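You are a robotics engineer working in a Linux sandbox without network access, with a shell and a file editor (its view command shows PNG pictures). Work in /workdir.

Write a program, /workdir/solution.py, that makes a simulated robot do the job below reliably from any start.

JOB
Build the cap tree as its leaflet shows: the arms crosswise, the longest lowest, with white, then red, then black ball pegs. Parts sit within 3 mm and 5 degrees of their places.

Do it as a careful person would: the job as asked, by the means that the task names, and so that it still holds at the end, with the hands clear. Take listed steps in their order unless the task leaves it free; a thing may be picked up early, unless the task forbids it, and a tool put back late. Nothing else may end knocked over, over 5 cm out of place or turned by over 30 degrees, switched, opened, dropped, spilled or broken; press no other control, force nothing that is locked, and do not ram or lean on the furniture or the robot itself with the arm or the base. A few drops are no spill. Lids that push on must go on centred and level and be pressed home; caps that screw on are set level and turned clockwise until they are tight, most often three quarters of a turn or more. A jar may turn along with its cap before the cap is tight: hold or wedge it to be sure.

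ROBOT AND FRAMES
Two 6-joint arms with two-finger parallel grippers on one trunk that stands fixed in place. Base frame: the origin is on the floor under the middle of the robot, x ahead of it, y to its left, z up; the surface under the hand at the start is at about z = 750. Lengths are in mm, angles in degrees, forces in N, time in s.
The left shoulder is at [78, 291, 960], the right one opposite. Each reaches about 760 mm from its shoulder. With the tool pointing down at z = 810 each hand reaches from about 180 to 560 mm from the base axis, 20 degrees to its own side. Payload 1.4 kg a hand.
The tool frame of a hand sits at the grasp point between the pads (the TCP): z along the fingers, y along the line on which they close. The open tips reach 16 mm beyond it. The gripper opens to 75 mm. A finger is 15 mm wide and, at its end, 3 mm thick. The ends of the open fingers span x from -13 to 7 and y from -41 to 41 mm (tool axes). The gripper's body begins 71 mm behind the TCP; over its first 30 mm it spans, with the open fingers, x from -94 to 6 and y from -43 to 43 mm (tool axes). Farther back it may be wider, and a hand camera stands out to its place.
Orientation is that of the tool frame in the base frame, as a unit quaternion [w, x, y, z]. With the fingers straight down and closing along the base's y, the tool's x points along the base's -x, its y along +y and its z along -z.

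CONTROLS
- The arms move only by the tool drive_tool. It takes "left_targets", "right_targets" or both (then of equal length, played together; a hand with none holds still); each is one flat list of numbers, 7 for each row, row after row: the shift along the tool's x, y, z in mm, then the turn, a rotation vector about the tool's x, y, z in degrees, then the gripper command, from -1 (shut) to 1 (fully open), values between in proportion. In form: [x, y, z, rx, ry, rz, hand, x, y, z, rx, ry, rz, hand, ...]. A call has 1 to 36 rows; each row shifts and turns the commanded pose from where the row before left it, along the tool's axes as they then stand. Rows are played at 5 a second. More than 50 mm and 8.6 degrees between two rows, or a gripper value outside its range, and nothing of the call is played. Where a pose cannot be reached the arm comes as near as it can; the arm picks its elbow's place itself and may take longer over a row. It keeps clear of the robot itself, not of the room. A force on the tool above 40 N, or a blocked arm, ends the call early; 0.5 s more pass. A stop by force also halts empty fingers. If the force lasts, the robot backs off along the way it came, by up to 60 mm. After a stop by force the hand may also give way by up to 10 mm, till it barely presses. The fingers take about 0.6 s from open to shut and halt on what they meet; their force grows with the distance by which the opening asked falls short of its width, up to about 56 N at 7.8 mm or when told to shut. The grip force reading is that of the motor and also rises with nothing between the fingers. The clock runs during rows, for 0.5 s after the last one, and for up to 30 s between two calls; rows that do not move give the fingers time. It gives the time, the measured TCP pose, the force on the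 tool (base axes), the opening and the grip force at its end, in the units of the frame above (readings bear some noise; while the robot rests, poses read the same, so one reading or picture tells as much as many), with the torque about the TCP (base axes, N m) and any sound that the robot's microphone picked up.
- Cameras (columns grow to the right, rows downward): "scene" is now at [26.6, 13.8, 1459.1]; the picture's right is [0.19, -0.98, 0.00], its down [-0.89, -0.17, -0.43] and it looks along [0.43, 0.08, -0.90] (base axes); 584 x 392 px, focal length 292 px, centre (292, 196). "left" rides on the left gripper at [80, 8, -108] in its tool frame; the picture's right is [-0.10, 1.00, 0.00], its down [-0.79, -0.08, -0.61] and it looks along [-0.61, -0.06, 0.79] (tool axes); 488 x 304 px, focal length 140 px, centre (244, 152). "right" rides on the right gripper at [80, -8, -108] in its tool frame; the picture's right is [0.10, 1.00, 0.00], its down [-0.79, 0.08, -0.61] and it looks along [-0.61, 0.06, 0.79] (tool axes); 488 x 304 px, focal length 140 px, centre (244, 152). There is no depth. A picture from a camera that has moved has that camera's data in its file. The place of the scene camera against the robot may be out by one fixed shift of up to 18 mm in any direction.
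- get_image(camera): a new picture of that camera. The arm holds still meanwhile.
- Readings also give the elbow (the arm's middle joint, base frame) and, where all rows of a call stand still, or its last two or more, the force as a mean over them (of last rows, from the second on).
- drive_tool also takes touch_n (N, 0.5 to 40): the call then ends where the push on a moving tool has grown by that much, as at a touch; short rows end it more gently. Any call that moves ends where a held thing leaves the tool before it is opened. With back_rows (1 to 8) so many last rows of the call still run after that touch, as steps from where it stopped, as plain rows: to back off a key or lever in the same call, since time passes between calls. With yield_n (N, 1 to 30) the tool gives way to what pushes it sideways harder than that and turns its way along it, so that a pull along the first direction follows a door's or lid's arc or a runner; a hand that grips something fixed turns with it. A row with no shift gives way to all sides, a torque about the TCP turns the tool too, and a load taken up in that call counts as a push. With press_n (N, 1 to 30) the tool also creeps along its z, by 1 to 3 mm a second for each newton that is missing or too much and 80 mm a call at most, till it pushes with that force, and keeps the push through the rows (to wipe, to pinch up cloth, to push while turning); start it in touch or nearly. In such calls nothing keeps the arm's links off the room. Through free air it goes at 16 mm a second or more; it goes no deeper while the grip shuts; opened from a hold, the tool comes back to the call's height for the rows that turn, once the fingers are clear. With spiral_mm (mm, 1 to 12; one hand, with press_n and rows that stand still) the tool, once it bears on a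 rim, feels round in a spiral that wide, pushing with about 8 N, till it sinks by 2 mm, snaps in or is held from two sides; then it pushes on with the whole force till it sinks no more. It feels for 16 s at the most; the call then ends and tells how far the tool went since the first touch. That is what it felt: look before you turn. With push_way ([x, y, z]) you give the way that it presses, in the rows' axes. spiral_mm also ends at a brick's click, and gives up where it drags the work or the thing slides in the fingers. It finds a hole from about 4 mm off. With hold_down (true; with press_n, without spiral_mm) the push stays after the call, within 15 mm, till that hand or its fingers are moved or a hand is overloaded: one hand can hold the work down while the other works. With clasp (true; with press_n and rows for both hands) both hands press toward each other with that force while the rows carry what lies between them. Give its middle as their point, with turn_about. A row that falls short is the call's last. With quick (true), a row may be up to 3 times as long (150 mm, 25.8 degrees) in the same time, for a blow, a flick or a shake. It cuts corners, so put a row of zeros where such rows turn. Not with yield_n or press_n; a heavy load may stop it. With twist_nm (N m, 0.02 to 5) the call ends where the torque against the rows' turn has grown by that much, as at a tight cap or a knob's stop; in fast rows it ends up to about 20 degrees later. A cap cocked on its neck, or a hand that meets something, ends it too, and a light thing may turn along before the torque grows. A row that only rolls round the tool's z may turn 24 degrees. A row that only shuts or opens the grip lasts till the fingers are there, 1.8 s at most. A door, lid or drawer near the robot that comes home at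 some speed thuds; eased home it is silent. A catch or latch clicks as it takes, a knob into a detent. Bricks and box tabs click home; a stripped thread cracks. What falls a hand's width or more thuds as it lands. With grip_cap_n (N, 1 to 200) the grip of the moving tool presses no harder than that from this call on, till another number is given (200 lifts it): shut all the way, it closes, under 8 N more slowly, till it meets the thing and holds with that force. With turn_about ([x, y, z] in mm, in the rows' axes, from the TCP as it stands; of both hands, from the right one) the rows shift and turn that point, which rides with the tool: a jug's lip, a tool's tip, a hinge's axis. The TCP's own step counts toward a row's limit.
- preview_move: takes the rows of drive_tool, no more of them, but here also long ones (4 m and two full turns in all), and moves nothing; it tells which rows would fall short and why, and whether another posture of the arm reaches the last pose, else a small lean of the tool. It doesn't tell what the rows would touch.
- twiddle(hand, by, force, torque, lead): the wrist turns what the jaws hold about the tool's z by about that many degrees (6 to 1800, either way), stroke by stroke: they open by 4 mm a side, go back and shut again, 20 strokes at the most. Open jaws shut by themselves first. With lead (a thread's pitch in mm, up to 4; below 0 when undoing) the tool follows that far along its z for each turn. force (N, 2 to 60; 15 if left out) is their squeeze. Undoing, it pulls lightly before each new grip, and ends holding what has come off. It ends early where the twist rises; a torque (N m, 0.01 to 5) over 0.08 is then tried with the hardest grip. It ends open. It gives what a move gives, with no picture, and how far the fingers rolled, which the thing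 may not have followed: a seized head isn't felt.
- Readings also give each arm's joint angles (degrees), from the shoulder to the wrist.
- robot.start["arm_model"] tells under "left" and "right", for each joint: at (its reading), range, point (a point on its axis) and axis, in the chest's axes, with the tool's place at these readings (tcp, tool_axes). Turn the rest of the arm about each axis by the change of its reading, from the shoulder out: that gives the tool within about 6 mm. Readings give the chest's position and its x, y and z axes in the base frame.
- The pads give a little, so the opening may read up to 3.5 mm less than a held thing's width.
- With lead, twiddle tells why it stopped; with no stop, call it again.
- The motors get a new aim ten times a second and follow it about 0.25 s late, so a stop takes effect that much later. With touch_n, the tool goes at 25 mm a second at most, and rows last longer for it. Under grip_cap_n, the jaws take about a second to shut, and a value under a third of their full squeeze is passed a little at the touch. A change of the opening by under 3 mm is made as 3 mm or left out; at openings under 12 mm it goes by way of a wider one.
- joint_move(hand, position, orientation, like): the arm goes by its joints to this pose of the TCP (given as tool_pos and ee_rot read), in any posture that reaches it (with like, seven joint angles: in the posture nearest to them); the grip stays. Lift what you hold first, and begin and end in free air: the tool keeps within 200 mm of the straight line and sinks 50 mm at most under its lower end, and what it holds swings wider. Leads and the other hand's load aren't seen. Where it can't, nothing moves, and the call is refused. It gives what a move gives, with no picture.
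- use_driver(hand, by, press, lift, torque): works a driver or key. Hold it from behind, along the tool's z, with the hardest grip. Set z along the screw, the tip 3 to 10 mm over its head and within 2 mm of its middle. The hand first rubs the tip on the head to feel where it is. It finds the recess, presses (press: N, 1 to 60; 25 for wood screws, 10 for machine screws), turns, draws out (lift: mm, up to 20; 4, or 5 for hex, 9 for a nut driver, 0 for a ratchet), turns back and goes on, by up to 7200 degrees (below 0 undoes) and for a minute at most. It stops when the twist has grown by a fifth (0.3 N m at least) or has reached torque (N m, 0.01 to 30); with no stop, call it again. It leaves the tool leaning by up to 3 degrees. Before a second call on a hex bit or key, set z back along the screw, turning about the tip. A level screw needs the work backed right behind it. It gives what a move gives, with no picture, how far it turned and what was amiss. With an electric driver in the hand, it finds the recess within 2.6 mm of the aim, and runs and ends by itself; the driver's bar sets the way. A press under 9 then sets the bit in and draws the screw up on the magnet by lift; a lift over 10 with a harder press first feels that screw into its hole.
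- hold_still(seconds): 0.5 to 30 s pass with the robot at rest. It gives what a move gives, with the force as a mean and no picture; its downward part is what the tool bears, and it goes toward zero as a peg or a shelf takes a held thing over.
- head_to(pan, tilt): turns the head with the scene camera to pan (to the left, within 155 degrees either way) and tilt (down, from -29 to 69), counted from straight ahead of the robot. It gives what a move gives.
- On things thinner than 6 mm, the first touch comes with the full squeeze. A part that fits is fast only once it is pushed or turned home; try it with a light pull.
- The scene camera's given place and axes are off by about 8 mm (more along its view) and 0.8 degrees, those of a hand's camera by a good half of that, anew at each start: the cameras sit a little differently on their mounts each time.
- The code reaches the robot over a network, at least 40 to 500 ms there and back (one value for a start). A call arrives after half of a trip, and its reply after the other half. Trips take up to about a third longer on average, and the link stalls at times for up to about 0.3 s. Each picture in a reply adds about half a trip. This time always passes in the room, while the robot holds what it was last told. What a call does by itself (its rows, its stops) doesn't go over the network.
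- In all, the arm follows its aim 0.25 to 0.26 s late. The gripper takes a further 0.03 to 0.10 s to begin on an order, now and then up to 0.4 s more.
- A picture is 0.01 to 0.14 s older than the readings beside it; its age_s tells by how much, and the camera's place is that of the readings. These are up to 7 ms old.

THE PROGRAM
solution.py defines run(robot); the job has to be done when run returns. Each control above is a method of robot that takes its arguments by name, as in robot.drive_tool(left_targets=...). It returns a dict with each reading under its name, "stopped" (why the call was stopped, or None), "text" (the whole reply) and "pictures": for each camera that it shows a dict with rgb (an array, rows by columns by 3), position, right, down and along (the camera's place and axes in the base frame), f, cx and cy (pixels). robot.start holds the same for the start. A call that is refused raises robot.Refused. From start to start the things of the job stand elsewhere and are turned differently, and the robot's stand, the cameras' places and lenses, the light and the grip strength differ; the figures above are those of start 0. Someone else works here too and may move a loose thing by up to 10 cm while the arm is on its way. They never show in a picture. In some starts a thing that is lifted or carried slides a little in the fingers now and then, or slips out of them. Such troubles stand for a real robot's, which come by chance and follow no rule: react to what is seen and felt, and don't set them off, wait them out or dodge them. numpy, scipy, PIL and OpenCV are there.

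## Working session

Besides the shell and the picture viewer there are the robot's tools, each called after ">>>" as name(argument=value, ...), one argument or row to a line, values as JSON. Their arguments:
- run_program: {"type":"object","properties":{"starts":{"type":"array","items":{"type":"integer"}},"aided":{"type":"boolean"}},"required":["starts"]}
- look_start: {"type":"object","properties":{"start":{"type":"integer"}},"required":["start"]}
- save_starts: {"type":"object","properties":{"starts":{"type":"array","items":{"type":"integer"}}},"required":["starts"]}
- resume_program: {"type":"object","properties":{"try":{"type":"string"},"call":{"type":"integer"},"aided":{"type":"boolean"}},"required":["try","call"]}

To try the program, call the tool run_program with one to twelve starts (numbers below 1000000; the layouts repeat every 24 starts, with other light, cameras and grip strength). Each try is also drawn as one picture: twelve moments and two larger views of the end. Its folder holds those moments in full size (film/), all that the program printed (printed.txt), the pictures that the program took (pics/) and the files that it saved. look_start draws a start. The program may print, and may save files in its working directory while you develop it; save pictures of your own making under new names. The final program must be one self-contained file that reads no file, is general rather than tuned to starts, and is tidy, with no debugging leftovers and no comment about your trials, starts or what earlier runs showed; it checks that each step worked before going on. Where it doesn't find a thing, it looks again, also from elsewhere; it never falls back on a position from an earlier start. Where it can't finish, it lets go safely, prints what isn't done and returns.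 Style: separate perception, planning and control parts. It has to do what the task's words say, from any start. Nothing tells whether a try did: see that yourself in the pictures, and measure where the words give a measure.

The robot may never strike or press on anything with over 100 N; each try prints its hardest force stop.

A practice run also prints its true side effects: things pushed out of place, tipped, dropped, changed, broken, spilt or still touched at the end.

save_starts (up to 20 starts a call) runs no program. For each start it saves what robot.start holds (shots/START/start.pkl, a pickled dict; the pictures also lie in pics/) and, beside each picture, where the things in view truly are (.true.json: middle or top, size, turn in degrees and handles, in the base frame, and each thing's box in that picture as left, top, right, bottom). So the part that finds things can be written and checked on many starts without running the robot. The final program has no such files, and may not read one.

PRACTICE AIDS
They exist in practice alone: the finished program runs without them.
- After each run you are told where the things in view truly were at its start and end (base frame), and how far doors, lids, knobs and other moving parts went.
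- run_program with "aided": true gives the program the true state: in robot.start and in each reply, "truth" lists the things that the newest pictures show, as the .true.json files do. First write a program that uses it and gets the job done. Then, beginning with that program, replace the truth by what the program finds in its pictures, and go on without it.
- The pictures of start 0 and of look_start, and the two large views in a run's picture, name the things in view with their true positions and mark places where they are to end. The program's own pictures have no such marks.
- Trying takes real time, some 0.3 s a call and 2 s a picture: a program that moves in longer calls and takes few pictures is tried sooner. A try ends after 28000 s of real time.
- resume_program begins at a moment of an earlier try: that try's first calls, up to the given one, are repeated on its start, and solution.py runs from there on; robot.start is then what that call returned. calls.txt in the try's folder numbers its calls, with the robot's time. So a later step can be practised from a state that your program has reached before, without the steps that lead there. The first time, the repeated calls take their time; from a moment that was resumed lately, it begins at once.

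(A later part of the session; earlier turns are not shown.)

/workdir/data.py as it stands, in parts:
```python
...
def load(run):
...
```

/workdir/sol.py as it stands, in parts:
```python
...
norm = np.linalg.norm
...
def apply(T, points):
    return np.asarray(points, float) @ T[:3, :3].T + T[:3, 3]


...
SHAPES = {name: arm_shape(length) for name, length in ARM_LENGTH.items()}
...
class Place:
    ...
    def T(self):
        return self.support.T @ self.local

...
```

```bash
cd /workdir && cat src/f_search.py src/l_scout.py
```

```text
# =============================================================================
# Perception: finding things whose place is not known
# =============================================================================

TABLE_AREA = np.array([[100.0, -720], [860, 720]])
# For each kind: the radius of the blob that it makes, that blob's heights over the table, how far
# the part's middle may be from the blob (own axes), and the part's tilt when it lies.
BLOBS = {"foot": (75, (33,), (8, 8, 0), 0), "arm": (17, (15,), (110, 0, 0), 0),
         "block": (19, (17, 30, 45, 60), (0, 0, 22), 90), "top": (22, (24, 36, 50, 64), (0, 0, 16), 82),
         "peg": (18, (19, 30, 42, 54), (0, 0, 0), 73)}
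# The clear box shows mainly by the caps in it; its middle is about this far from their nearest corner.
CLEAR_BOX = Shape(tray(326, 186, 30, 0, 40) + tray(346, 208, 33, 40, 90) + tray(371, 237, 36, 90, 110))
BOX_MIDDLE = np.array([99.0, 60.0])


def area_grid(cell):
    return np.stack(np.meshgrid(*(np.arange(*ends, cell) for ends in TABLE_AREA.T), indexing="ij"), -1)


def find_board(view):
    """The board's pose: the warm-coloured rectangle on the table, its rack told by the edges."""
    cell, grid = 5.0, area_grid(5.0)
    warmth = view.tones[..., 1] - view.tones[..., 2]
    vote = np.float32(np.where(warmth - np.median(warmth) > 0.22, 1, -1) * view.free)
    vote = view.sample(view.project(at_level(grid, BOARD_Z))[0], vote)
    around = at_level(np.stack(np.mgrid[-80:81, -80:81], -1) * cell, 4)
    guesses = []
    for yaw in range(0, 180, 2):
        outside = SHAPES["board"].distance(around @ rot(yaw * Z))
        match = cv2.filter2D(vote, -1, np.float32(np.where(outside < 0, 1, -1.0 * (outside < 25))),
                             borderType=cv2.BORDER_CONSTANT)
        guesses.append((match.max(), yaw, *grid.reshape(-1, 2)[match.argmax()]))
    _, yaw, x, y = max(guesses)
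    fits = []
    for T in (pose(rot((yaw + half) * Z), [x, y, TABLE_Z]) for half in (0, 180)):
        fit = fit_things([view], [(SHAPES["board"], T)], T[:3, 3], spread((8, 8, 10), (1, 1, 2)))
        fits.append((fit.score, fit.quality, fit.motion @ T))
    _, quality, T = max(fits, key=lambda f: f[0])
    return T if quality > 0.4 else None


def rest_spread(body):
    """How unsure the pose of a newly found body is, about its centre."""
    if body.kind == "arm":
        return spread(4, (4, 1, 1), body.T[:3, :3])
    if angle(body.axis, Z) > 25:
        return spread(3, 9)
    return spread(3, (1, 1, 15))


class Search:
    """Looks for parts in several views at once, wherever the known bodies do not explain the pixels."""

    def __init__(self, views, known):
        self.views, self.known, self.rng = views, list(known), np.random.default_rng(0)
        parts = [body for body in known if body.kind != "board"]
        self.open = [np.float32(view.free * (view.depth_map(parts, 2) == 0)) for view in views]

    def candidates(self, name, suspect=None):
        """The likeliest places of such a part, or those near a suspect, as bodies with a `merit` between 0 and 1."""
        model = Body(name, np.eye(4))
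        self.maps = [np.dstack([view.shares[model.colour] * part, part]) for view, part in zip(self.views, self.open)]
        seeds = list(islice(self._seeds(model, suspect), 2 if suspect else 12)) * (3 if suspect else 1)
        found, best = [], 0.0
        if suspect and suspect.name == name:
            found.append((self._rate(model, self._polish(suspect, 0).T[None])[0], suspect.T))
        for seed in seeds:
            merit, T = self._grow(model, seed, 0.7 * best)
            found.append((merit, T))
            best = max(best, merit)
        return [self._polish(Body(name, T), merit) for merit, T in found if merit > max(0.25, 0.7 * best)]

    def _contrast(self, inner, outer, clear, radius):
        """Mean over the views of how much more the inner points show the colour than those around.

        `outer(view)` gives the points around, `clear(view, points)` which of them count.
        """
        total, weight = 0.0, 0.3
        for view, colour in zip(self.views, self.maps):
            uv, depth = view.project(inner)
            inside = view.sample(uv, colour).mean(1) * (depth.min(1) > 20)[:, None]
            around = outer(view)
            counts = clear(view, around)[..., None]
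            beside = (view.sample(view.project(around)[0], colour) * counts).sum(1)
            trust = inside[:, 1] * np.sqrt(np.minimum(radius * view.f / np.maximum(depth[:, 0], 20) / 8, 2))
            total += trust * (inside[:, 0] / (inside[:, 1] + 1e-3) - beside[:, 0] / (beside[:, 1] + 1e-3))
            weight += trust
        return total / weight

    def _seeds(self, model, suspect):
        """Places where the views agree on a blob of the part's colour, the clearest first."""
        radius, heights = BLOBS[model.kind][:2]
        xy = area_grid(10.0).reshape(-1, 2)
        if suspect:
            xy = xy[norm(xy - suspect.centre[:2], axis=1) < 45]
        centres = np.vstack([at_level(xy, TABLE_Z + height) for height in heights])

        def halo(view):
            spokes = np.cross((centres - view.eye)[:, None], ring(8) @ view.T[:3, :3].T)
            return centres[:, None] + 1.6 * radius * spokes / (norm(spokes, axis=2, keepdims=True) + 1e-6)

        merit = self._contrast(centres[:, None] + 0.5 * radius * ring(5), halo,
                               lambda view, points: np.ones(points.shape[:2]), radius)
        while merit.max(initial=0) > 0.15:
            seed = centres[merit.argmax()]
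            merit[norm(centres[:, :2] - seed[:2], axis=1) < 2.2 * radius] = 0
            yield seed

    def _rate(self, model, T):
        """How well the part at each of the poses covers a blob of its colour."""
        shape = model.shape
        some = np.linspace(0, len(shape.skin) - 1, 70).astype(int)
        shell = (shape.skin + 7 * shape.normals)[some]

        def off_the_outline(view, _):
            eyes = np.repeat(((view.eye - T[:, :3, 3])[:, None] @ T[:, :3, :3])[:, 0], len(shell), 0)
            far = 2 * np.tile(shell, (len(T), 1)) - eyes
            return ~shape.blocks(far, eyes, -2).reshape(len(T), -1)

        merit = self._contrast(place_points(T, (shape.skin - 1.5 * shape.normals)[some]),
                               lambda view: place_points(T, shell), off_the_outline, BLOBS[model.kind][0])
        corners = place_points(T, np.vstack(shape.hulls))
        lowest = corners[np.arange(len(T)), corners[..., 2].argmin(1)]
        height = lowest[:, 2] - TABLE_Z
        afloat = np.min([height] + [body.distance(lowest) for body in self.known], 0)
        leaning = (T[:, 2, 2] < 0.98) & (np.abs(T[:, 2, 2] - np.cos(np.radians(BLOBS[model.kind][3]))) > 0.17)
        return merit - np.maximum(-2 - height, 0) / 40 - np.clip(afloat - 2, 0, 20) / 80 - 0.05 * leaning

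    def _grow(self, model, seed, hopeless):
        """The best pose near a seed and its merit, by breeding guesses."""
        rng, n, middle = self.rng, 240, model.shape.centre
        _, _, core, lying = BLOBS[model.kind]
        rise = np.array([1, 1, len(self.views) > 1])
        R = (spin(2, rng.random(n) * 360) @ spin(1, rng.choice([0, 1, 1, 0.7], n) * lying)
             @ spin(2, rng.choice([0, 0, 30, 60], n) * (lying > 0)))
        centres = seed + (R @ (rng.uniform(-1, 1, (n, 3)) * core)[..., None])[..., 0]
        centres += rng.normal(size=(n, 3)) * 3 * rise
        if not lying:
            centres[:, 2] = BOARD_Z + middle[2]
        merit = self._rate(model, poses(R, centres - R @ middle))
        for scale in (1.0, 0.8, 0.6, 0.45, 0.3, 0.2):
            parents = np.argsort(-merit)[:10]
            if scale < 1 and merit.max() < hopeless * (1 - scale / 3):
                break
            k = np.repeat(parents, 9)
            tilted = R[k, 2, 2] < 0.99
            axes = np.c_[tilted, tilted, np.ones(len(k))]
            turn = rng.normal(size=(len(k), 3)) * axes * scale * 470 / model.shape.radius
            half_turn = spin(2, 180.0 * (tilted & (rng.random(len(k)) < 0.1)))
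            step = (R[k] @ (rng.normal(size=(len(k), 3)) * (4 + np.array(core) / 4) * scale)[..., None])[..., 0]
            R = np.vstack([R[parents], half_turn @ Rotation.from_rotvec(turn, degrees=True).as_matrix() @ R[k]])
            centres = np.vstack([centres[parents], centres[k] + step * rise])
            merit = np.r_[merit[parents], self._rate(model, poses(R, centres - R @ middle)[len(parents):])]
        return merit.max(), poses(R, centres - R @ middle)[merit.argmax()]

    def _polish(self, body, colour_merit):
        """Fit a candidate to the edges; one with a square section from several turns."""
        blockers, fits = [other.solid for other in self.known], []
        for turn in (0, 22, 45, 67) if body.kind in ("foot", "block", "top") else (0,):
            T = body.T @ pose(rot(turn * Z))
            fit = fit_things(self.views, [(body.shape, T)], body.centre, rest_spread(body), blockers)
            fits.append((fit.score, fit.quality, fit.motion @ T))
        score, quality, T = max(fits, key=lambda f: f[0])
        body = Body(body.name, T)
        body.merit, body.score = (colour_merit + quality) / 2, score * colour_merit
        body.detail = (colour_merit, quality, score)  #DBG
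        return body


def overlap(a, b):
    return b.kind != "board" and (b.distance(apply(a.T, a.shape.skin - 6 * a.shape.normals)) < 0).mean() > 0.08


def rank_parts(views, known, names, suspect=None):
    """Candidates for the named parts, no two in one place, the clearest first."""
    search, kept = Search(views, known), []
    candidates = [body for name in sorted(set(names)) for body in search.candidates(name, suspect)]
    for body in sorted(candidates, key=lambda b: -b.score):
        if not any(overlap(body, other) for other in kept + search.known):
            kept.append(body)
    kept.sort(key=lambda b: -b.merit)
    note("   cands", *["%s(%d,%d,%d t%d) %.2f %.2f %d;" % (c.name, *c.centre, angle(c.axis, Z), *c.detail) for c in kept])  #DBG
    return kept


def find_parts(views, known, names, least=0.4):
    """Bodies for as many of the named parts as the views show."""
    names, found = list(names), []
    while names:
        candidates, before = rank_parts(views, known + found, names), len(found)
        for body in candidates:
            if body.merit > max(least, candidates[0].merit - 0.15) and body.name in names:
                names.remove(body.name)
                found.append(body)
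        if len(found) == before:
            break
    return found


def find_box(views, middle):
    """The pose of the clear box near this guess, by the dark line round its lid."""
    def grid(rows, columns):
        return 2.0 * np.stack(np.mgrid[-rows:rows + 1, -columns:columns + 1], -1)

    lines, points, shifts = 0, at_level(middle + grid(135, 110), TABLE_Z + 100), grid(30, 30)
    for view in views:
        fine = view.tones[..., 0] - cv2.GaussianBlur(view.tones[..., 0], (0, 0), 2)
        lines += view.sample(view.project(points)[0], np.clip(fine, -0.03, 0.03) * view.free)
    guesses = []
    for yaw in range(-14, 15):
        off = (norm(np.maximum(np.abs(grid(105, 80) @ rot(yaw * Z)[:2, :2]) - [141, 74], 0), axis=-1) - 36) / 4
        match = cv2.matchTemplate(np.float32(lines), np.float32((off ** 2 - 1) * np.exp(-off ** 2 / 2)), cv2.TM_CCORR)
        match -= (norm(shifts, axis=-1) / 13) ** 2 + (yaw / 5) ** 2
        guesses.append((match.max(), yaw, *shifts.reshape(-1, 2)[match.argmax()]))
    _, yaw, *shift = max(guesses)
    return pose(rot(yaw * Z), [*middle + shift, TABLE_Z])


class Clutter:
    """What else stands on the table: all that no view shows to be empty, grown from the table upward."""

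    CELL, LAYERS = 8.0, 36

    def __init__(self):
        grid = area_grid(self.CELL)
        heights = TABLE_Z + self.CELL * (np.arange(self.LAYERS) + 0.5)
        self.cells = np.float32(np.stack([at_level(grid, z) for z in heights], 2))
        self.empty, self.seen = np.zeros((2,) + self.cells.shape[:3], bool)
        self.field, self.boxes = np.full(self.empty.shape, 200.0), []

    def carve(self, views, bodies):
        board = next(body for body in bodies if body.kind == "board")
        for view in views:
            bare = cv2.medianBlur(np.uint8(view.bare), 5)
            known = view.depth_map([body for body in bodies if body is not board], 5)
            bare = cv2.erode(bare | (known > 0), np.ones((3, 3), np.uint8))
            uv, depth = view.project(self.cells)
            inside = (depth > 40) & (uv > 0).all(-1) & (uv < view.free.shape[::-1]).all(-1)
            column, row = uv[inside].astype(int).T
            shown = (view.free[row, column] > 0) & ((known[row, column] == 0) | (depth[inside] < known[row, column]))
            self.seen[inside] |= shown
            self.empty[inside] |= shown & (bare[row, column] > 0)
        solid = self.seen & ~self.empty
        solid[..., 0] &= self.cells[:, :, 0, 0] > apply(board.T, board.shape.hulls[0])[:, 0].min()
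        solid[..., 0] = cv2.morphologyEx(np.uint8(solid[..., 0]), cv2.MORPH_OPEN, np.ones((2, 2), np.uint8))
        for k in range(1, self.LAYERS):
            solid[..., k] &= solid[..., k - 1] | np.pad(solid[:-1, :, k - 1], ((1, 0), (0, 0)))
        self.boxes = [find_box(views, corner + BOX_MIDDLE) for corner in self._heaps(solid.sum(2) * self.CELL)]
        for T in self.boxes:
            over = CLEAR_BOX.distance(at_level(apply(inv(T), self.cells[:, :, 0])[..., :2], 100.0)) < 30
            solid[over, int(CLEAR_BOX.height / self.CELL):] = False
        if solid.any():
            depth, distance = distance_transform_edt(solid), distance_transform_edt(~solid)
            self.field = self.CELL * np.where(solid, 0.5 - depth, distance - 0.5)

    def _heaps(self, heights):
        """The nearest corner of each broad, low heap."""
        covered = cv2.morphologyEx(np.uint8(heights > 20), cv2.MORPH_OPEN, np.ones((6, 6), np.uint8))
        count, labels = cv2.connectedComponents(covered)
        for k in range(1, count):
            xy = self.cells[labels == k, 0, :2]
            if np.ptp(xy, axis=0).min() > 140 and np.median(heights[labels == k]) < 200:
                yield xy.min(0) - self.CELL / 2

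    def distance(self, points):
        index = (points - self.cells[0, 0, 0]) / self.CELL
        inside = np.clip(index, 0, np.array(self.field.shape) - 1)
        beyond = self.CELL * norm(index - inside, axis=-1)
        return map_coordinates(self.field, np.moveaxis(inside, -1, 0), order=1) + beyond

# =============================================================================
# Control: looking for the parts
# =============================================================================

HEAD_POSES = [(0, 60), (0, 50), (15, 66), (-15, 66)]
# Points of the board's frame that each hand looks at on its tour.
TOURS = {"left": [(0, 90, 0), (30, 250, 0)], "right": [(-30, -130, 0), (50, -300, 0)]}
# Distance and slope of the camera's sight.
TOUR_VIEW, CLOSE_VIEW = (350.0, 78.0), (215.0, 52.0)


class Scout:
    """Finds the things, and finds them again when they have been moved.

    `decoys` are things that look like parts while none is missing; `vain` counts the latest surveys that fell short.
    """

    def __init__(self, rig):
        self.rig, self.belief, self.tracker = rig, rig.belief, rig.tracker
        self.views, self.decoys, self.surveys, self.vain = [], [], 0, 0
        self.rng = np.random.default_rng(0)

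    def missing(self):
        return list((Counter(PART_NAMES) - Counter(body.name for body in self.belief.bodies)).elements())

    def survey(self, places):
        """Look over the table with all cameras: drop what is gone, find what is missing, map the rest."""
        rig, scatter = self.rig, 45.0 * min(self.surveys, 2)
        if self.vain > 1:
            self._drop_doubtful()
        self.surveys += 1
        self.views = [self.overview()]
        self._drop_gone()
        for body in self._find([name for name in self.missing() if name == "foot" or name in ARM_LENGTH]):
            if body.merit > 0.6:
                self._take_in(body)
        self._map_clutter()
        for hand, points in TOURS.items():
            for point in apply(self.tracker.board.T, points) + at_level(self.rng.uniform(-1, 1, (2, 2)) * scatter, 0):
                self.views += filter(None, [rig.view_of(point, *TOUR_VIEW, hands=[hand])])
        self._drop_gone()
        for place in places:
            known = self.belief.bodies
            if place.name in self.missing() and place.part not in known and place.base in known:
                self._find_seated(place)
        self._complete(self.decoys if self.vain < 4 else [])
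        self.vain = self.vain + 1 if self.missing() else 0
        if not self.vain and not self.decoys:
            self.decoys = self._find(["block", "top"])

    def overview(self):
        """A view from the head, with the hands out of the way."""
        rig = self.rig
        for hand in SIDE:
            rig.park(hand)
        if self.belief.bodies:
            return rig.look("scene")
        for pan, tilt in HEAD_POSES:
            rig.robot.head_to(pan=pan, tilt=tilt)
            view = rig.picture("scene")
            T = find_board(view)
            if T is not None:
                self.belief.add(Body("board", T), spread(6, 1), ("camera", "scene"))
                self.tracker.rest_on_ground(self.tracker.board)
                return self.tracker.absorb(view)
        raise Trouble("the board was not found")

    def _find(self, names, ruled_out=()):
        return find_parts(self.tracker.renew(self.views), self.belief.bodies + list(ruled_out), names)

    def _take_in(self, body):
        self.belief.add(body, rest_spread(body), self.tracker.board)
        self.tracker.rest_on_ground(body)
        debug_body(self.rig, "take in %.2f" % body.merit, body)  #DBG

    def _drop_doubtful(self):
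        """Forget the loose parts that were never plain to see: one of them may have been taken for another."""
        for body in [body for body in self.belief.bodies if body.parent is None and body.merit < 0.68]:
            if body.kind in ("block", "top", "peg"):
                self.belief.forget(body)

    def _drop_gone(self):
        """Forget the bodies that most views show not to be there any more, with all that they bear."""
        for body in self.belief.bodies[1:]:
            family = self.belief.family(body)
            fits = [view.fits[member] for view in self.views for member in family if member in view.fits]
            fits = [fit for fit in fits if fit.pixels > 60 and (fit.size > 5 or fit.colour < 0.2)]
            if body in self.belief.bodies and fits and np.mean([fit.colour * fit.found for fit in fits]) < 0.12:
                note("gone", body.name, body.centre)  #DBG
                if body.kind == "foot" and self.belief.riders(body):
                    self._find_tree(body)
                else:
                    for member in family[::-1]:
                        self.belief.forget(member)
        self.rig.misses.clear()

    def _find_tree(self, foot):
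        """Find the foot again, with all that it bears."""
        family = self.belief.family(foot)
        views, others = self.tracker.renew(self.views), [body for body in self.belief.bodies if body not in family]
        fits = []
        for guess, yaw in product(rank_parts(views, others, [foot.name])[:2], range(-90, 90, 6)):
            motion = twist(np.r_[guess.centre - foot.centre, 0, 0, yaw], foot.centre)
            fit = fit_things(views, [(body.shape, motion @ body.T) for body in family], guess.centre,
                             spread((4, 4, 1), (0.3, 0.3, 4)), [body.solid for body in others])
            fits.append((fit.score, fit.quality, fit.motion @ motion @ foot.T))
        _, quality, T = max(fits, key=lambda fit: fit[0], default=(0, 0, None))
        if quality < 0.45:
            raise Misplaced("the tree was not found")
        self.belief.displace(foot, T, spread((3, 3, 0.5), (0.2, 0.2, 2)))
        for view in views:
            view.fits = {body: fit for body, fit in view.fits.items() if body not in family}

    def _find_seated(self, place):
        """Take in a missing part if it turns out to be at this place of the tree."""
        views, others = self.tracker.renew(self.views), [body.solid for body in self.belief.bodies]
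        body = Body(place.name, place.seat)
        fit = fit_things(views, [body.solid], body.centre, spread((2, 2, 5), 3), others)
        body = Body(place.name, fit.motion @ body.T)
        shares, pixels = np.transpose([colour_match(view, body, others) for view in views])
        if fit.quality > 0.5 and shares @ pixels > 0.4 * pixels.sum():
            self.belief.add(body, spread(2, 3), place.base)
            self.tracker.adopt(place)

    def _map_clutter(self):
        clutter = Clutter()
        clutter.carve(self.tracker.renew(self.views), self.belief.bodies)
        self.rig.space.set_clutter(clutter)
        self.clutter = clutter  #DBG

    def _complete(self, ruled_out):
        """Take in the parts that are plain to see, and inspect the doubtful candidates."""
        for _ in range(5):
            found = self._find(self.missing(), ruled_out)
            doubtful = [b for b in found if b.merit < 0.62 or angle(b.axis, Z) > 12 or b.colour == "black"]
            for body in found:
                if body not in doubtful:
                    self._take_in(body)
            self._map_clutter()
            ruled_out = ruled_out + [body for body in doubtful if not self._inspect(body)]
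            if not found or not self.missing():
                break
        self._map_clutter()

    def _inspect(self, suspect):
        """Look closely at a candidate from two sides, and take in the missing part that lies there, if any."""
        close = []
        for _ in range(2):
            close += filter(None, [self.rig.view_of(suspect.centre, *CLOSE_VIEW, avoid=close)])
        views = self.tracker.renew(close if len(close) > 1 else close + self.views)
        self.views += close
        names = [name for name in self.missing() if Body(name, np.eye(4)).colour == suspect.colour]
        best = rank_parts(views, self.belief.bodies, names, suspect)[:1]
        if best and best[0].merit > max(0.59 - 0.03 * self.vain, 0.5):
            self._take_in(best[0])
            return True
        return False
```

```bash
cd /workdir && export OMP_NUM_THREADS=1 && ls shots/1/pics 2>/dev/null | head; cat > t35.py <<'E'
"""t35.py RUNS: the box as found against where it truly is (by layout)"""
import sys,glob,json,pickle,numpy as np
tr={}
for f in glob.glob('shots/*/**/*.true.json',recursive=True):
    s=int(f.split('/')[1]);d=json.load(open(f));d=d if isinstance(d,list) else d['things']
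    for t in d:
        if 'box' in t['name'] and 'centre' in t: tr.setdefault(s,{})[t['name']]=t
for r in sys.argv[1:]:
  for d in sorted(glob.glob('runs/%s_*'%r)):
    s=int(d.split('start')[1]);S=pickle.load(open(d+'/states1.pkl','rb'))
    print(d,[(np.round(T[:2,3]),round(np.degrees(np.arctan2(T[1,0],T[0,0])))) for T in S['boxes']],'board',np.round(S['bodies'][0][1][:2,3]),[(k,t['centre'],t.get('yaw'),t.get('size')) for k,t in (tr.get(s) or tr.get(s%24,{})).items()][:1])
E
python3 t35.py 022 021
```

```text
000_left.json
000_left.png
000_left.true.json
000_right.json
000_right.png
000_right.true.json
000_scene.json
000_scene.png
000_scene.true.json
runs/022_start48 [(array([513., 608.]), 2)] board [369. 124.] []
runs/022_start49 [] board [511. 178.] []
runs/022_start51 [(array([655., 554.]), 2)] board [509.  63.] [('box lid', [663.0, 558.0, 850.0], -88.0, [233.0, 367.0, 15.0])]
runs/022_start52 [(array([483., 570.]), 2)] board [460.  75.] []
runs/022_start55 [(array([659., 562.]), 3)] board [512.  76.] []
runs/022_start56 [(array([529., 500.]), 1)] board [376.  16.] []
runs/022_start57 [] board [364. 166.] []
runs/022_start59 [(array([663., 566.]), 3)] board [519.  81.] [('box lid', [663.0, 558.0, 850.0], -88.0, [233.0, 367.0, 15.0])]
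runs/022_start60 [(array([655., 556.]), 3)] board [505.  55.] []
runs/022_start67 [(array([567., 458.]), 2)] board [424. -29.] []
runs/021_start10 [(array([541., 470.]), 5)] board [405. -20.] [('box lid', [563.0, 458.0, 850.0], -88.0, [233.0, 367.0, 15.0])]
runs/021_start14 [(array([615., 564.]), 2)] board [468.  83.] [('box lid', [613.0, 558.0, 850.0], -88.0, [233.0, 367.0, 15.0])]
runs/021_start15 [(array([565., 578.]), 2), (array([ 621., -678.]), -1)] board [414.  80.] []
runs/021_start16 [(array([547., 508.]), 2)] board [419.  22.] []
runs/021_start17 [(array([625., 492.]), 1)] board [473.   9.] [('box lid', [613.0, 508.0, 850.0], -88.0, [233.0, 367.0, 15.0])]
runs/021_start18 [(array([517., 604.]), 2)] board [366. 120.] []
runs/021_start2 [(array([599., 478.]), 5)] board [468.  93.] []
runs/021_start22 [(array([629., 552.]), 2)] board [475.  70.] []
runs/021_start23 [(array([541., 528.]), 1)] board [408.  45.] []
runs/021_start29 [(array([501., 550.]), 2)] board [358.  65.] []
```

```bash
cd /workdir && export OMP_NUM_THREADS=1 && cat t27.py; cat > t36.py <<'E'
"""t36.py RUN_start ...: clutter heights from saved states"""
import sys,pickle,numpy as np,cv2
from sol import *
ims=[]
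for a in sys.argv[1:]:
    S=pickle.load(open('runs/%s/states1.pkl'%a.replace(':','_start'),'rb'))
    h=(np.float32(S['field'])<0).sum(2)*8
    im=cv2.applyColorMap(np.uint8(np.clip(h*1.2,0,255)),cv2.COLORMAP_JET);im=cv2.resize(im,None,fx=4,fy=4,interpolation=0)
    px=lambda p:(int((p[1]+720)/2+2),int((p[0]-100)/2+2))
    def poly(T,a,b,c): cv2.polylines(im,[np.int32([px(apply(T,np.array([x*a,y*b,0.]))) for x,y in((1,1),(1,-1),(-1,-1),(-1,1))])],True,c,1)
    for T in S['boxes']: poly(T,185,118,(255,255,255))
    Tb=S['bodies'][0][1];H=SHAPES['board'].hulls[0];poly(Tb,H[:,0].max(),H[:,1].max(),(0,255,255))
    im=np.ascontiguousarray(im[::-1,::-1]);cv2.putText(im,a,(5,15),0,.5,(255,255,255));ims.append(im)
while len(ims)%2: ims.append(0*im)
cv2.imwrite('m.png',np.vstack([np.hstack(ims[i:i+2]) for i in range(0,len(ims),2)]))
E
python3 t36.py 022:49 022:57 022:48 022:52
```

```text
"""t27.py DIR K...: clutter height maps of saved survey states"""
from sol import *
import sys
ims=[]
for k in sys.argv[2:]:
    B,C,S,places=load_state(f'{sys.argv[1]}/state{k}.pkl')
    h=(C.field<0).sum(2)*8
    im=cv2.applyColorMap(np.uint8(np.clip(h,0,255)),cv2.COLORMAP_JET);im[h==0]=255
    im=cv2.resize(im,None,fx=3,fy=3,interpolation=cv2.INTER_NEAREST)
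    o=C.cells[0,0,0,:2]
    for b in B.bodies[1:]:
        for p in apply(b.T,b.shape.skin[::3]):
            i,j=((p[:2]-o)/8*3+1.5).astype(int)
            if 0<=i<im.shape[0] and 0<=j<im.shape[1]: im[i,j]=0
    im=np.ascontiguousarray(im[::-1,::-1]);cv2.putText(im,k,(5,20),0,0.7,(0,0,0),2);ims.append(im)
while len(ims)%3: ims.append(ims[0]*0)
cv2.imwrite('m.png',np.vstack([np.hstack(ims[i:i+3]) for i in range(0,len(ims),3)]))
```

View /workdir/m.png

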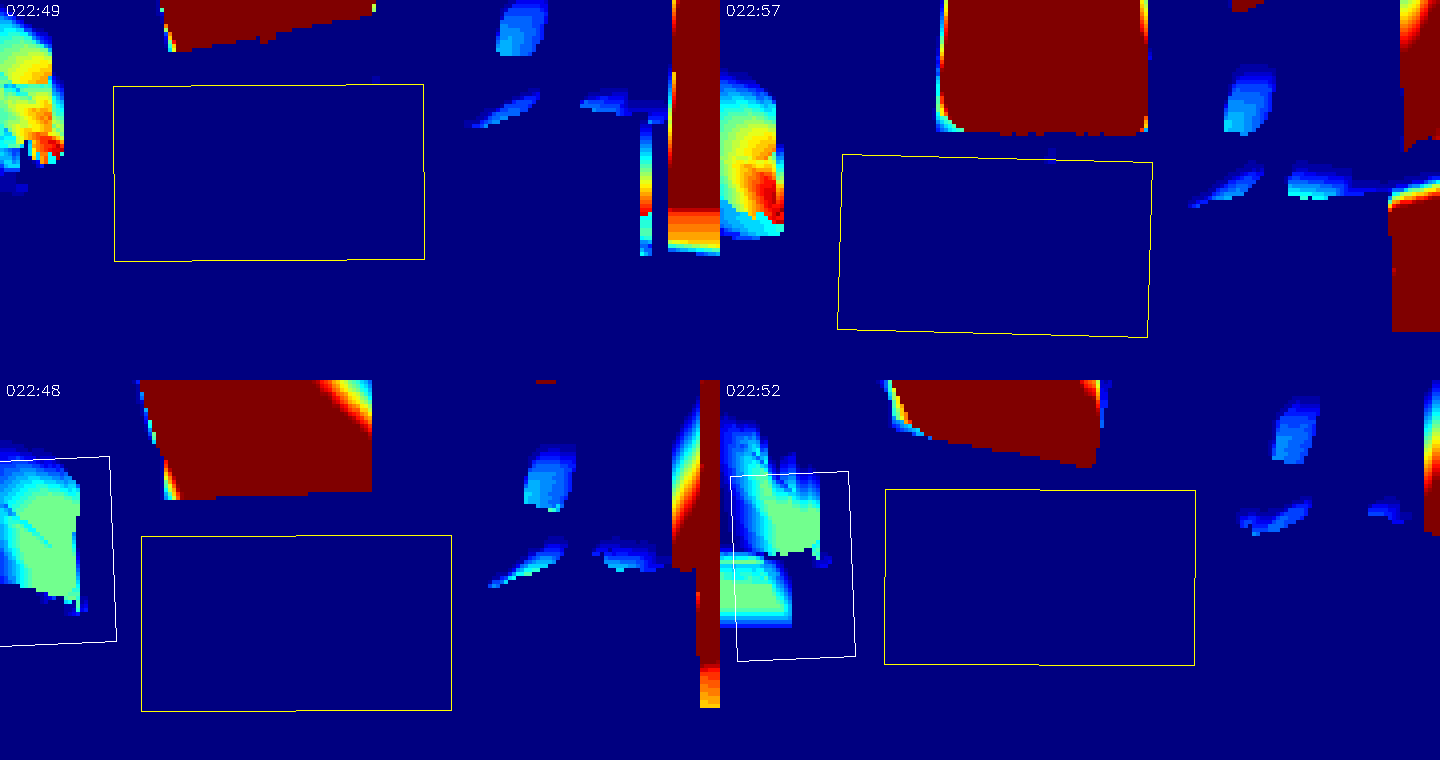

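```bash
cd /workdir && L=runs/022_start52/log.txt; grep -n "cands\|take in\|TROUBLE not" $L | cut -c1-260 | head -34; n=$(grep -n "TROUBLE the right hand met" $L | head -1 | cut -d: -f1); sed -n "$((n-14)),$((n+3))p" $L | cut -c1-200
```

```text
3:   cands long arm(461,291,763 t6) 0.68 0.91 39; medium arm(447,384,764 t5) 0.66 0.89 31; short arm(459,225,763 t9) 0.68 0.85 23; foot(376,73,817 t1) 0.78 0.72 29;
4:   take in 0.80 long arm [461.5 291.7 765.2] tilt 0 err [-3.5 11.7  0.2 -0.7  0. ]
5:   take in 0.78 medium arm [447.8 384.1 765.2] tilt 0 err [-3.2 12.1  0.2 -1.2  0. ]
6:   take in 0.76 short arm [459.4 225.9 765.2] tilt 0 err [-5.6 10.9  0.2 -0.7  0. ]
7:   take in 0.75 foot [376.8  74.  819.1] tilt 0 err [-9.2 12.   0.1  2.2  0.1]
17:   cands white peg(401,-169,803 t0) 0.87 0.84 21; white peg(329,-93,802 t0) 0.82 0.80 20; block(516,-10,799 t0) 0.82 0.74 27; red peg(680,-107,773 t71) 0.68 0.82 12; block(575,-171,801 t0) 0.85 0.65 37; red peg(328,-167,801 t0) 0.75 0.71 10; black peg(348,-
18:   cands black peg(561,-350,767 t72) 0.64 0.73 8; black peg(330,-593,765 t77) 0.55 0.59 1; black peg(326,-654,769 t79) 0.50 0.49 0;
19:   take in 0.86 white peg [ 401.5 -169.   802.2] tilt 0 err [-1.6 -0.8  0.7  0.   0. ]
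20:   take in 0.81 white peg [329.9 -93.3 802.2] tilt 0 err [-1.2 -0.1  0.7  0.   0.1]
21:   take in 0.78 block [516.2 -11.  800.2] tilt 0 err [ 0.1 -1.8  0.2 -1.2  0. ]
22:   take in 0.75 block [ 575.9 -171.9  800.2] tilt 0 err [-1.2 -1.7  0.2  4.   0. ]
23:   take in 0.73 red peg [ 328.9 -167.9  802.2] tilt 0 err [-2.2  0.4  0.7 -0.   0. ]
29:   cands red peg(688,-102,768 t73) 0.78 0.88 25;
30:   take in 0.83 red peg [ 688.1 -102.7  768.9] tilt 73 err [ 2.3 -0.9 -0.4  0.   0.3]
35:   cands black peg(353,-225,799 t0) 0.74 0.72 18;
36:   take in 0.73 black peg [ 353.8 -225.7  800.3] tilt 0 err [-0.9 -1.   0.7  0.   0.1]
41:   cands top(564,-278,773 t80) 0.82 0.74 47;
42:   take in 0.78 top [ 564.7 -278.5  773.6] tilt 80 err [-0.8 -1.8  1.3 11.3 -1.5]
47:   cands black peg(564,-345,769 t72) 0.53 0.59 10; black peg(540,-313,808 t75) 0.51 0.31 -11;
48:   cands black peg(93,380,793 t22) 0.42 0.48 -1;
53:   cands black peg(117,352,800 t65) 0.36 0.60 0; black peg(85,394,787 t0) 0.32 0.42 -1;
54:   cands
55:TROUBLE not found: black peg
66:   cands black peg(564,-343,777 t53) 0.56 0.48 0;
71:   cands black peg(556,-338,776 t59) 0.65 0.39 -4;
72:   cands black peg(146,-82,767 t72) 0.29 0.15 -23;
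73:TROUBLE not found: black peg
85:   cands black peg(566,-331,767 t79) 0.58 0.47 -1;
90:   cands black peg(567,-343,769 t58) 0.62 0.58 6; black peg(553,-322,801 t77) 0.52 0.40 -4;
91:   take in 0.60 black peg [ 567.  -343.1  769.7] tilt 58 err [ -5.1  17.1  -2.3   0.  -14.2]
92:   cands block(566,-411,781 t98) 0.70 0.41 0;
93:   cands
992:   cands black peg(567,-346,767 t74) 0.67 0.77 10;
997:   cands black peg(565,-347,769 t46) 0.61 0.69 16;
PLAN bp 5.9
MOVE black peg [ 568.5 -346.7  770.1] right cost 5.9 direct griptilt 48 op 55 z [ 15.  -5. -99.] [ 69.  30. -66.]
play right 3 {} lag [-1.4 -1.7  1.6  0.   0.  -0.1] F [ 0.9 -1.3 -0.4] gap 55.60 False
play left 12 {} lag [ 1.2  1.8 -3.1  0.3  0.2 -0.3] F [ 0.2  0.2 -0.2] gap 55.10 False
play right 16 {} lag [-0.1 -1.5  0.9 -0.2 -0.1  0. ] F [-3.8 -0.3 -0.1] gap 55.60 False
look 155 right t1223 reg 0.82 bb:92/64 bp:66/74
   recapture black peg here 8.4 0.66 best 8.6 0.68 c0.79 [ -0.    0.1  -0.7   0.1   3.3 -13.2] False
   confirm q0.67 c0.75 black peg [ 567.8 -346.   770.2] tilt 56 err [  5.9   0.7  -2.2   0.  -16.4]
play right 4 {} lag [-0.7 -1.9  0.  -0.1  0.  -0.2] F [-2.7 -0.5  0.9] gap 55.60 False
look 156 right t1225 reg 0.84 bb:93/67 bp:67/76
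   recapture black peg here 11.1 0.68 best 11.0 0.68 c0.77 [-0.   0.6 -0.7 -0.2 -0.1  0.1] False
   confirm q0.67 c0.77 black peg [ 567.5 -345.7  770.1] tilt 57 err [  5.6   1.   -2.1   0.  -15.7]
play right 3 {} lag [  1.4   0.8 -16.1   2.4  -0.4  -0.2] F [-1.4  7.2 23.7] gap 55.60 False
play right 3 {} lag [-0.6 -0.2  0.3  0.7  0.2  0.1] F [-3.1 -0.4 -0.3] gap 55.60 False
TROUBLE the right hand met something
play right 3 {} lag [ 0.  -0.5  0.3 -0.2 -0.  -0. ] F [-1.6  1.1  0.2] gap 55.60 False
play right 6 {} lag [-0.6 -0.1  2.1 -0.2 -0.3 -0.2] F [ 1.8 -0.3  0.1] gap 55.60 False
PLAN bp 6.2
```

```bash
cd /workdir && python3 -c "
import cv2,glob,numpy as np
d='runs/022_start52/'
ims=[]
for n in (12,13,19,20,156,158):
    f=glob.glob(d+'o%03d_*'%n)[0];im=cv2.imread(f);h,w=im.shape[:2];im=im[60:480,w//2-280:w//2+280].copy();cv2.putText(im,f[-14:],(5,15),0,.5,(0,255,255));ims.append(im)
cv2.imwrite('m.png',np.vstack([np.hstack(ims[:3]),np.hstack(ims[3:])]))"
```

```text
(no output)
```

View /workdir/m.png

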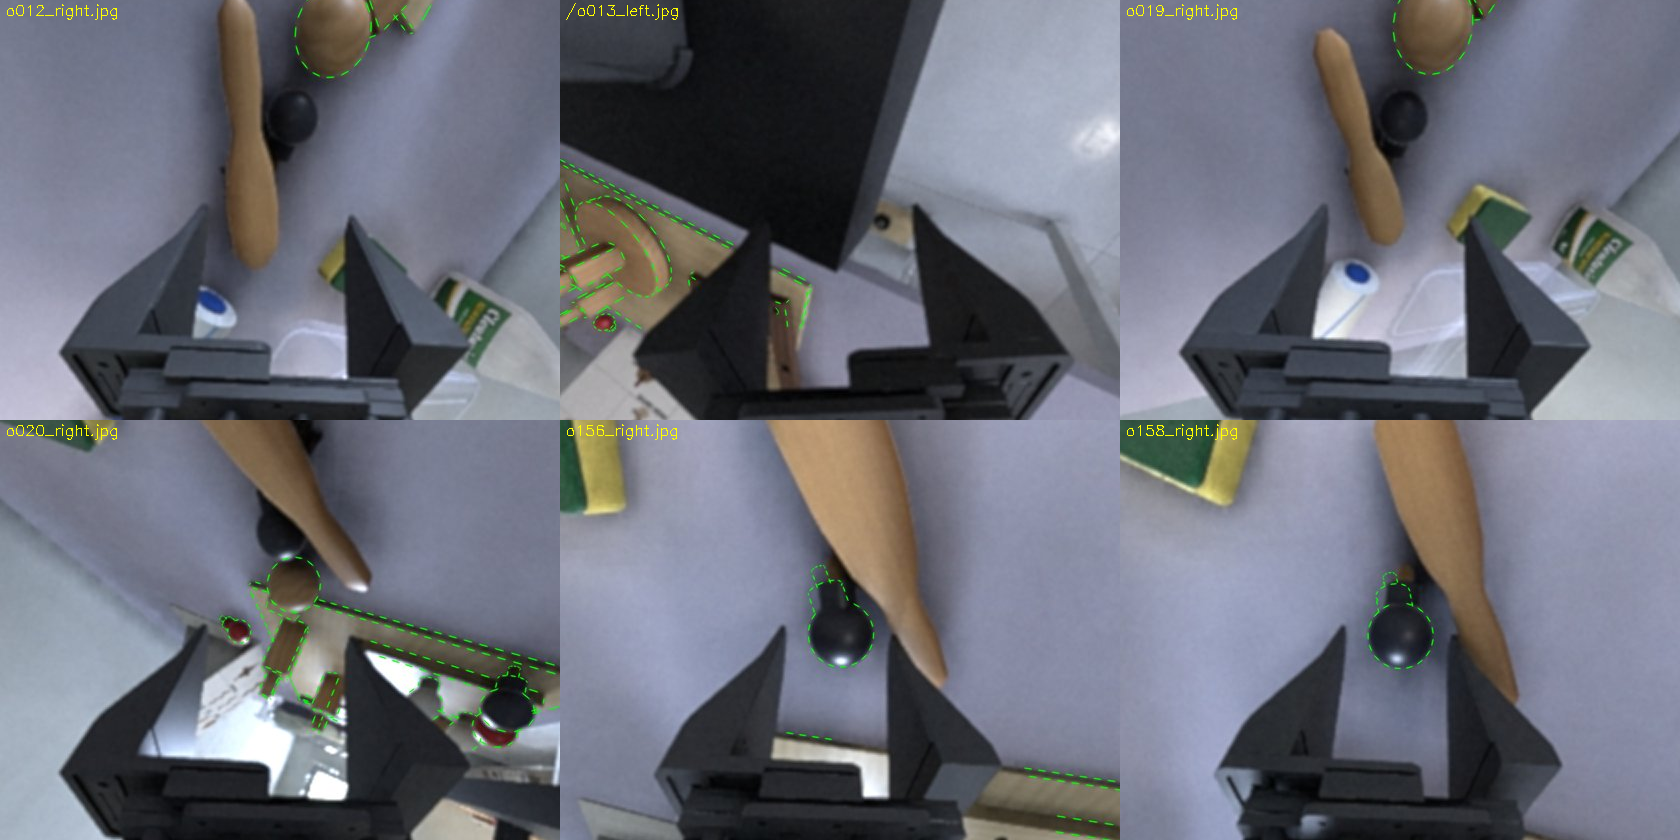

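```bash
cd /workdir && cp -r src old/src_ctx9 && cat > t37.py <<'E'
import glob,re,numpy as np,sys
for d in sorted(sum((glob.glob('runs/%s_*'%r) for r in sys.argv[1:]),[])):
    v=[]
    for l in open(d+'/log.txt'):
        if l.startswith('play') and int(l.split()[2])>8:
            x=[float(t) for t in re.findall(r'-?\d+\.\d*',l.split('lag')[1])]
            v.append((np.linalg.norm(x[:3]),np.linalg.norm(x[3:6]),np.linalg.norm(x[6:9])))
    v=np.array(v);ok=v[:,2]<12
    print(d[5:],'lag p50 %.1f max %.1f rot max %.1f F p90 %.1f max %.1f'%(np.median(v[ok,0]),v[ok,0].max(),v[ok,1].max(),np.percentile(v[ok,2],90),v[ok,2].max()),'worst strain %.2f'%max(max(a/9,b/3)*(1 if f>7 else .55) for a,b,f in v[ok]))
E
python3 t37.py 020 021 022; grep -h "recapture" runs/02[012]_*/log.txt | grep "True$" | cut -c1-150 | head -50
```

```text
020_start14 lag p50 1.9 max 5.0 rot max 0.7 F p90 5.0 max 6.7 worst strain 0.30
020_start16 lag p50 1.9 max 4.6 rot max 0.6 F p90 3.7 max 5.6 worst strain 0.28
020_start18 lag p50 1.8 max 5.1 rot max 0.8 F p90 3.1 max 5.2 worst strain 0.31
020_start2 lag p50 2.5 max 243.7 rot max 38.7 F p90 4.3 max 6.1 worst strain 14.89
020_start20 lag p50 1.7 max 4.3 rot max 0.7 F p90 2.8 max 4.2 worst strain 0.26
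020_start21 lag p50 2.1 max 4.0 rot max 1.0 F p90 3.5 max 5.1 worst strain 0.24
020_start22 lag p50 2.5 max 5.4 rot max 0.8 F p90 4.4 max 5.7 worst strain 0.33
020_start23 lag p50 2.0 max 11.7 rot max 1.1 F p90 3.5 max 5.1 worst strain 0.72
020_start29 lag p50 1.7 max 4.7 rot max 1.0 F p90 3.5 max 5.2 worst strain 0.29
020_start6 lag p50 1.8 max 4.1 rot max 0.7 F p90 4.5 max 6.8 worst strain 0.25
021_start10 lag p50 1.7 max 4.3 rot max 0.6 F p90 3.8 max 5.5 worst strain 0.26
021_start14 lag p50 2.0 max 4.9 rot max 0.8 F p90 4.8 max 7.0 worst strain 0.30
021_start15 lag p50 1.8 max 286.7 rot max 30.9 F p90 4.2 max 6.4 worst strain 17.52
021_start16 lag p50 1.4 max 368.0 rot max 12.9 F p90 3.1 max 4.8 worst strain 22.49
021_start17 lag p50 1.7 max 15.4 rot max 3.4 F p90 3.8 max 5.2 worst strain 0.94
021_start18 lag p50 1.7 max 4.5 rot max 0.8 F p90 2.8 max 3.4 worst strain 0.28
021_start2 lag p50 2.2 max 5.6 rot max 1.0 F p90 3.9 max 6.3 worst strain 0.34
021_start22 lag p50 1.8 max 5.3 rot max 0.7 F p90 4.8 max 6.0 worst strain 0.32
021_start23 lag p50 1.6 max 4.1 rot max 0.9 F p90 3.7 max 5.7 worst strain 0.25
021_start29 lag p50 2.1 max 5.2 rot max 0.7 F p90 4.1 max 5.5 worst strain 0.32
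022_start48 lag p50 1.8 max 212.6 rot max 17.2 F p90 4.0 max 5.3 worst strain 12.99
022_start49 lag p50 2.3 max 35.8 rot max 20.2 F p90 4.6 max 6.9 worst strain 3.70
022_start51 lag p50 1.6 max 5.0 rot max 0.6 F p90 5.3 max 5.9 worst strain 0.31
022_start52 lag p50 1.4 max 4.1 rot max 0.9 F p90 5.7 max 7.9 worst strain 0.41
022_start55 lag p50 1.9 max 3.8 rot max 0.7 F p90 5.1 max 6.3 worst strain 0.23
022_start56 lag p50 2.1 max 4.7 rot max 0.7 F p90 3.7 max 4.8 worst strain 0.29
022_start57 lag p50 3.0 max 39.8 rot max 6.3 F p90 4.1 max 11.6 worst strain 4.42
022_start59 lag p50 1.6 max 4.3 rot max 0.8 F p90 3.8 max 5.5 worst strain 0.26
022_start60 lag p50 2.8 max 5.1 rot max 0.9 F p90 5.3 max 6.3 worst strain 0.31
022_start67 lag p50 2.8 max 5.5 rot max 0.7 F p90 4.1 max 4.4 worst strain 0.33
   recapture block here -9.8 0.44 best 30.7 0.72 c0.86 [ -7.3   3.8   0.1  -0.1   0.2 -13.7] True
   recapture short arm here 20.6 0.71 best 38.3 0.91 c0.71 [-0.1 -0.   2.4 -0.4  2.8  0. ] True
   recapture top here 7.7 0.52 best 13.4 0.62 c0.42 [ 0.1 -0.2  0.3 -2.  -1.7 15.5] True
   recapture top here 11.6 0.56 best 18.9 0.68 c0.42 [-0.5  0.4  0.8 -4.9  6.9 17.1] True
   recapture short arm here -14.8 0.35 best 38.4 0.69 c0.98 [-0.1 -0.2 -2.5  0.8 -0.7 -0.5] True
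   recapture long arm here 13.5 0.69 best 30.0 0.87 c0.92 [-0.1 -1.1 -3.4 -2.1 -0.9 -0. ] True
   recapture short arm here 6.2 0.63 best 25.4 0.76 c0.71 [-0.4 -0.9 -2.9 -3.6  0.5  0.5] True
   recapture short arm here -5.5 0.39 best 16.9 0.71 c0.74 [ 2.8 -0.7  4.1  2.8  0.  -1.4] True
   recapture short arm here 19.5 0.68 best 30.1 0.76 c0.83 [-0.7 -0.7 -3.9 -2.6  0.7 -0.1] True
   recapture short arm here -8.4 0.44 best 21.8 0.83 c0.39 [  0.3  -0.1 -14.5  -0.8  -0.3   0.3] True
   recapture top here 4.7 0.54 best 27.1 0.84 c0.88 [ -0.4  -0.3   0.3   0.   -1.2 -23.2] True
   recapture block here 0.8 0.47 best 7.5 0.62 c0.34 [  6.  -12.7   2.8  -3.7   2.  -25. ] True
   recapture block here -14.0 0.26 best 13.6 0.68 c0.66 [  6.3  -0.5 -16.6  -3.4 -14.9   9.6] True
   recapture block here 26.8 0.73 best 40.1 0.82 c0.85 [-2.1 -0.2 -0.1  0.3  2.3 -5. ] True
   recapture block here -9.1 0.37 best 13.0 0.56 c0.48 [  0.6   3.1  -4.2   1.2 -27.2  -7.6] True
   recapture medium arm here 15.7 0.69 best 27.8 0.86 c0.74 [ 0.4  2.  -9.1  3.5 -5.6 -0.4] True
   recapture medium arm here 5.0 0.54 best 28.8 0.92 c0.89 [ 1.3 -0.1 -3.9  1.6 -2.2 -0.4] True
   recapture foot here 4.7 0.55 best 14.7 0.68 c0.98 [ 3.5  7.3  0.7 -0.2  0.2  0.3] True
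   recapture white peg here 1.3 0.45 best 6.0 0.59 c0.81 [-3.2  2.6  2.3 -2.5  0.1 -2.3] True
   recapture block here 5.4 0.52 best 14.1 0.69 c0.35 [-3.7  7.7  1.9 -0.1 -5.1 -8.3] True
   recapture block here 6.5 0.60 best 24.4 0.87 c0.77 [-0.6 -0.4 -4.5  1.9 -3.1 -0.3] True
   recapture foot here 7.8 0.61 best 18.7 0.83 c0.94 [-1.   2.1 -0.3 -0.  -0.  -0. ] True
   recapture black peg here 7.2 0.60 best 12.6 0.73 c0.80 [ 0.  -0.5  0.7 -8.   9.8 -8.4] True
   recapture block here -0.6 0.40 best 26.8 0.75 c0.88 [ 0.3 -1.4  0.4 -0.4  0.3 21.6] True
   recapture black peg here -10.3 0.21 best 0.3 0.53 c0.57 [-5.5  4.9 -0.6 25.9  1.7 -8.6] True
   recapture black peg here 7.1 0.67 best 12.2 0.83 c0.74 [-0.8 -1.6 -4.2 18.3  1.6  3.4] True
   recapture long arm here 15.9 0.61 best 32.0 0.75 c0.93 [-40.8   1.4  -0.2   0.9  -2.    0.2] True
   recapture long arm here 21.3 0.74 best 29.1 0.84 c0.82 [ 6.1  0.3  0.8  5.3  1.9 -0.1] True
```

```bash
cd /workdir && grep -h "^play" runs/02[012]_*/log.txt | grep -v "False$" | cut -c1-520
```

```text
play right 27 {} lag [-108.8  189.3  108.3   -0.6    6.9   38.1] F [ 0.5  0.2 -1.4] gap 0.00 stopped in row 14 (right hand): the held thing left the tool; the commanded pose is now the measured one
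play left 3 {} lag [ 0.4 -2.1  0.7  0.1 -0.1 -0.2] F [-0.3 -0.9 -0.9] gap 0.00 stopped in row 3 (left hand): the held thing left the tool; the commanded pose is now the measured one
play left 3 {} lag [ -0.1  -2.1 -16.3  -0.2  -0.5  -0.6] F [-1.   0.5  0.5] gap 52.10 True
play left 2 {} lag [ -1.   -3.  -10.3  -0.4   0.1   0.1] F [0.2 0.  1. ] gap 52.10 True
play left 34 {} lag [  19.9 -138.1   69.5  -11.3   -0.6   -9.5] F [-1.7  1.5 -2. ] gap 0.00 stopped in row 25 (left hand): the held thing left the tool; the commanded pose is now the measured one
play left 27 {} lag [ 110.2 -207.6  164.2    2.3   -8.   -29.8] F [-1.9  1.1 -1.7] gap 0.00 stopped in row 11 (left hand): the held thing left the tool; the commanded pose is now the measured one
play left 30 {} lag [ -13.1 -222.6  292.8   -8.9   -5.5   -7.6] F [ 1.4 -1.4 -0.5] gap 0.00 stopped in row 5 (left hand): the held thing left the tool; the commanded pose is now the measured one
play left 32 {} lag [ 1.   0.1  0.4 -0.2  0.1 -0.4] F [ 1.4 -0.3 -0.7] gap 0.00 stopped in row 32 (left hand): the held thing left the tool; the commanded pose is now the measured one
play left 26 {} lag [ -39.5 -194.5   76.1  -13.3   -6.    -9.1] F [-1.1 -0.3  0.3] gap 0.00 stopped in row 15 (left hand): the held thing left the tool; the commanded pose is now the measured one
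play left 13 {} lag [ 29.3 -15.9  13.   -1.1  -1.7 -20.1] F [-2.8 -0.3  0.8] gap 0.00 stopped in row 8 (left hand): the held thing left the tool; the commanded pose is now the measured one
play left 9 {} lag [ -4.9  -8.4 -38.6  -1.9   6.   -0.8] F [-2.   2.  11.3] gap 35.90 stopped in row 6 (left hand): the force on the tool passed its limit at 41 N (the readings are from after the stop); the commanded pose is now the measured one
```

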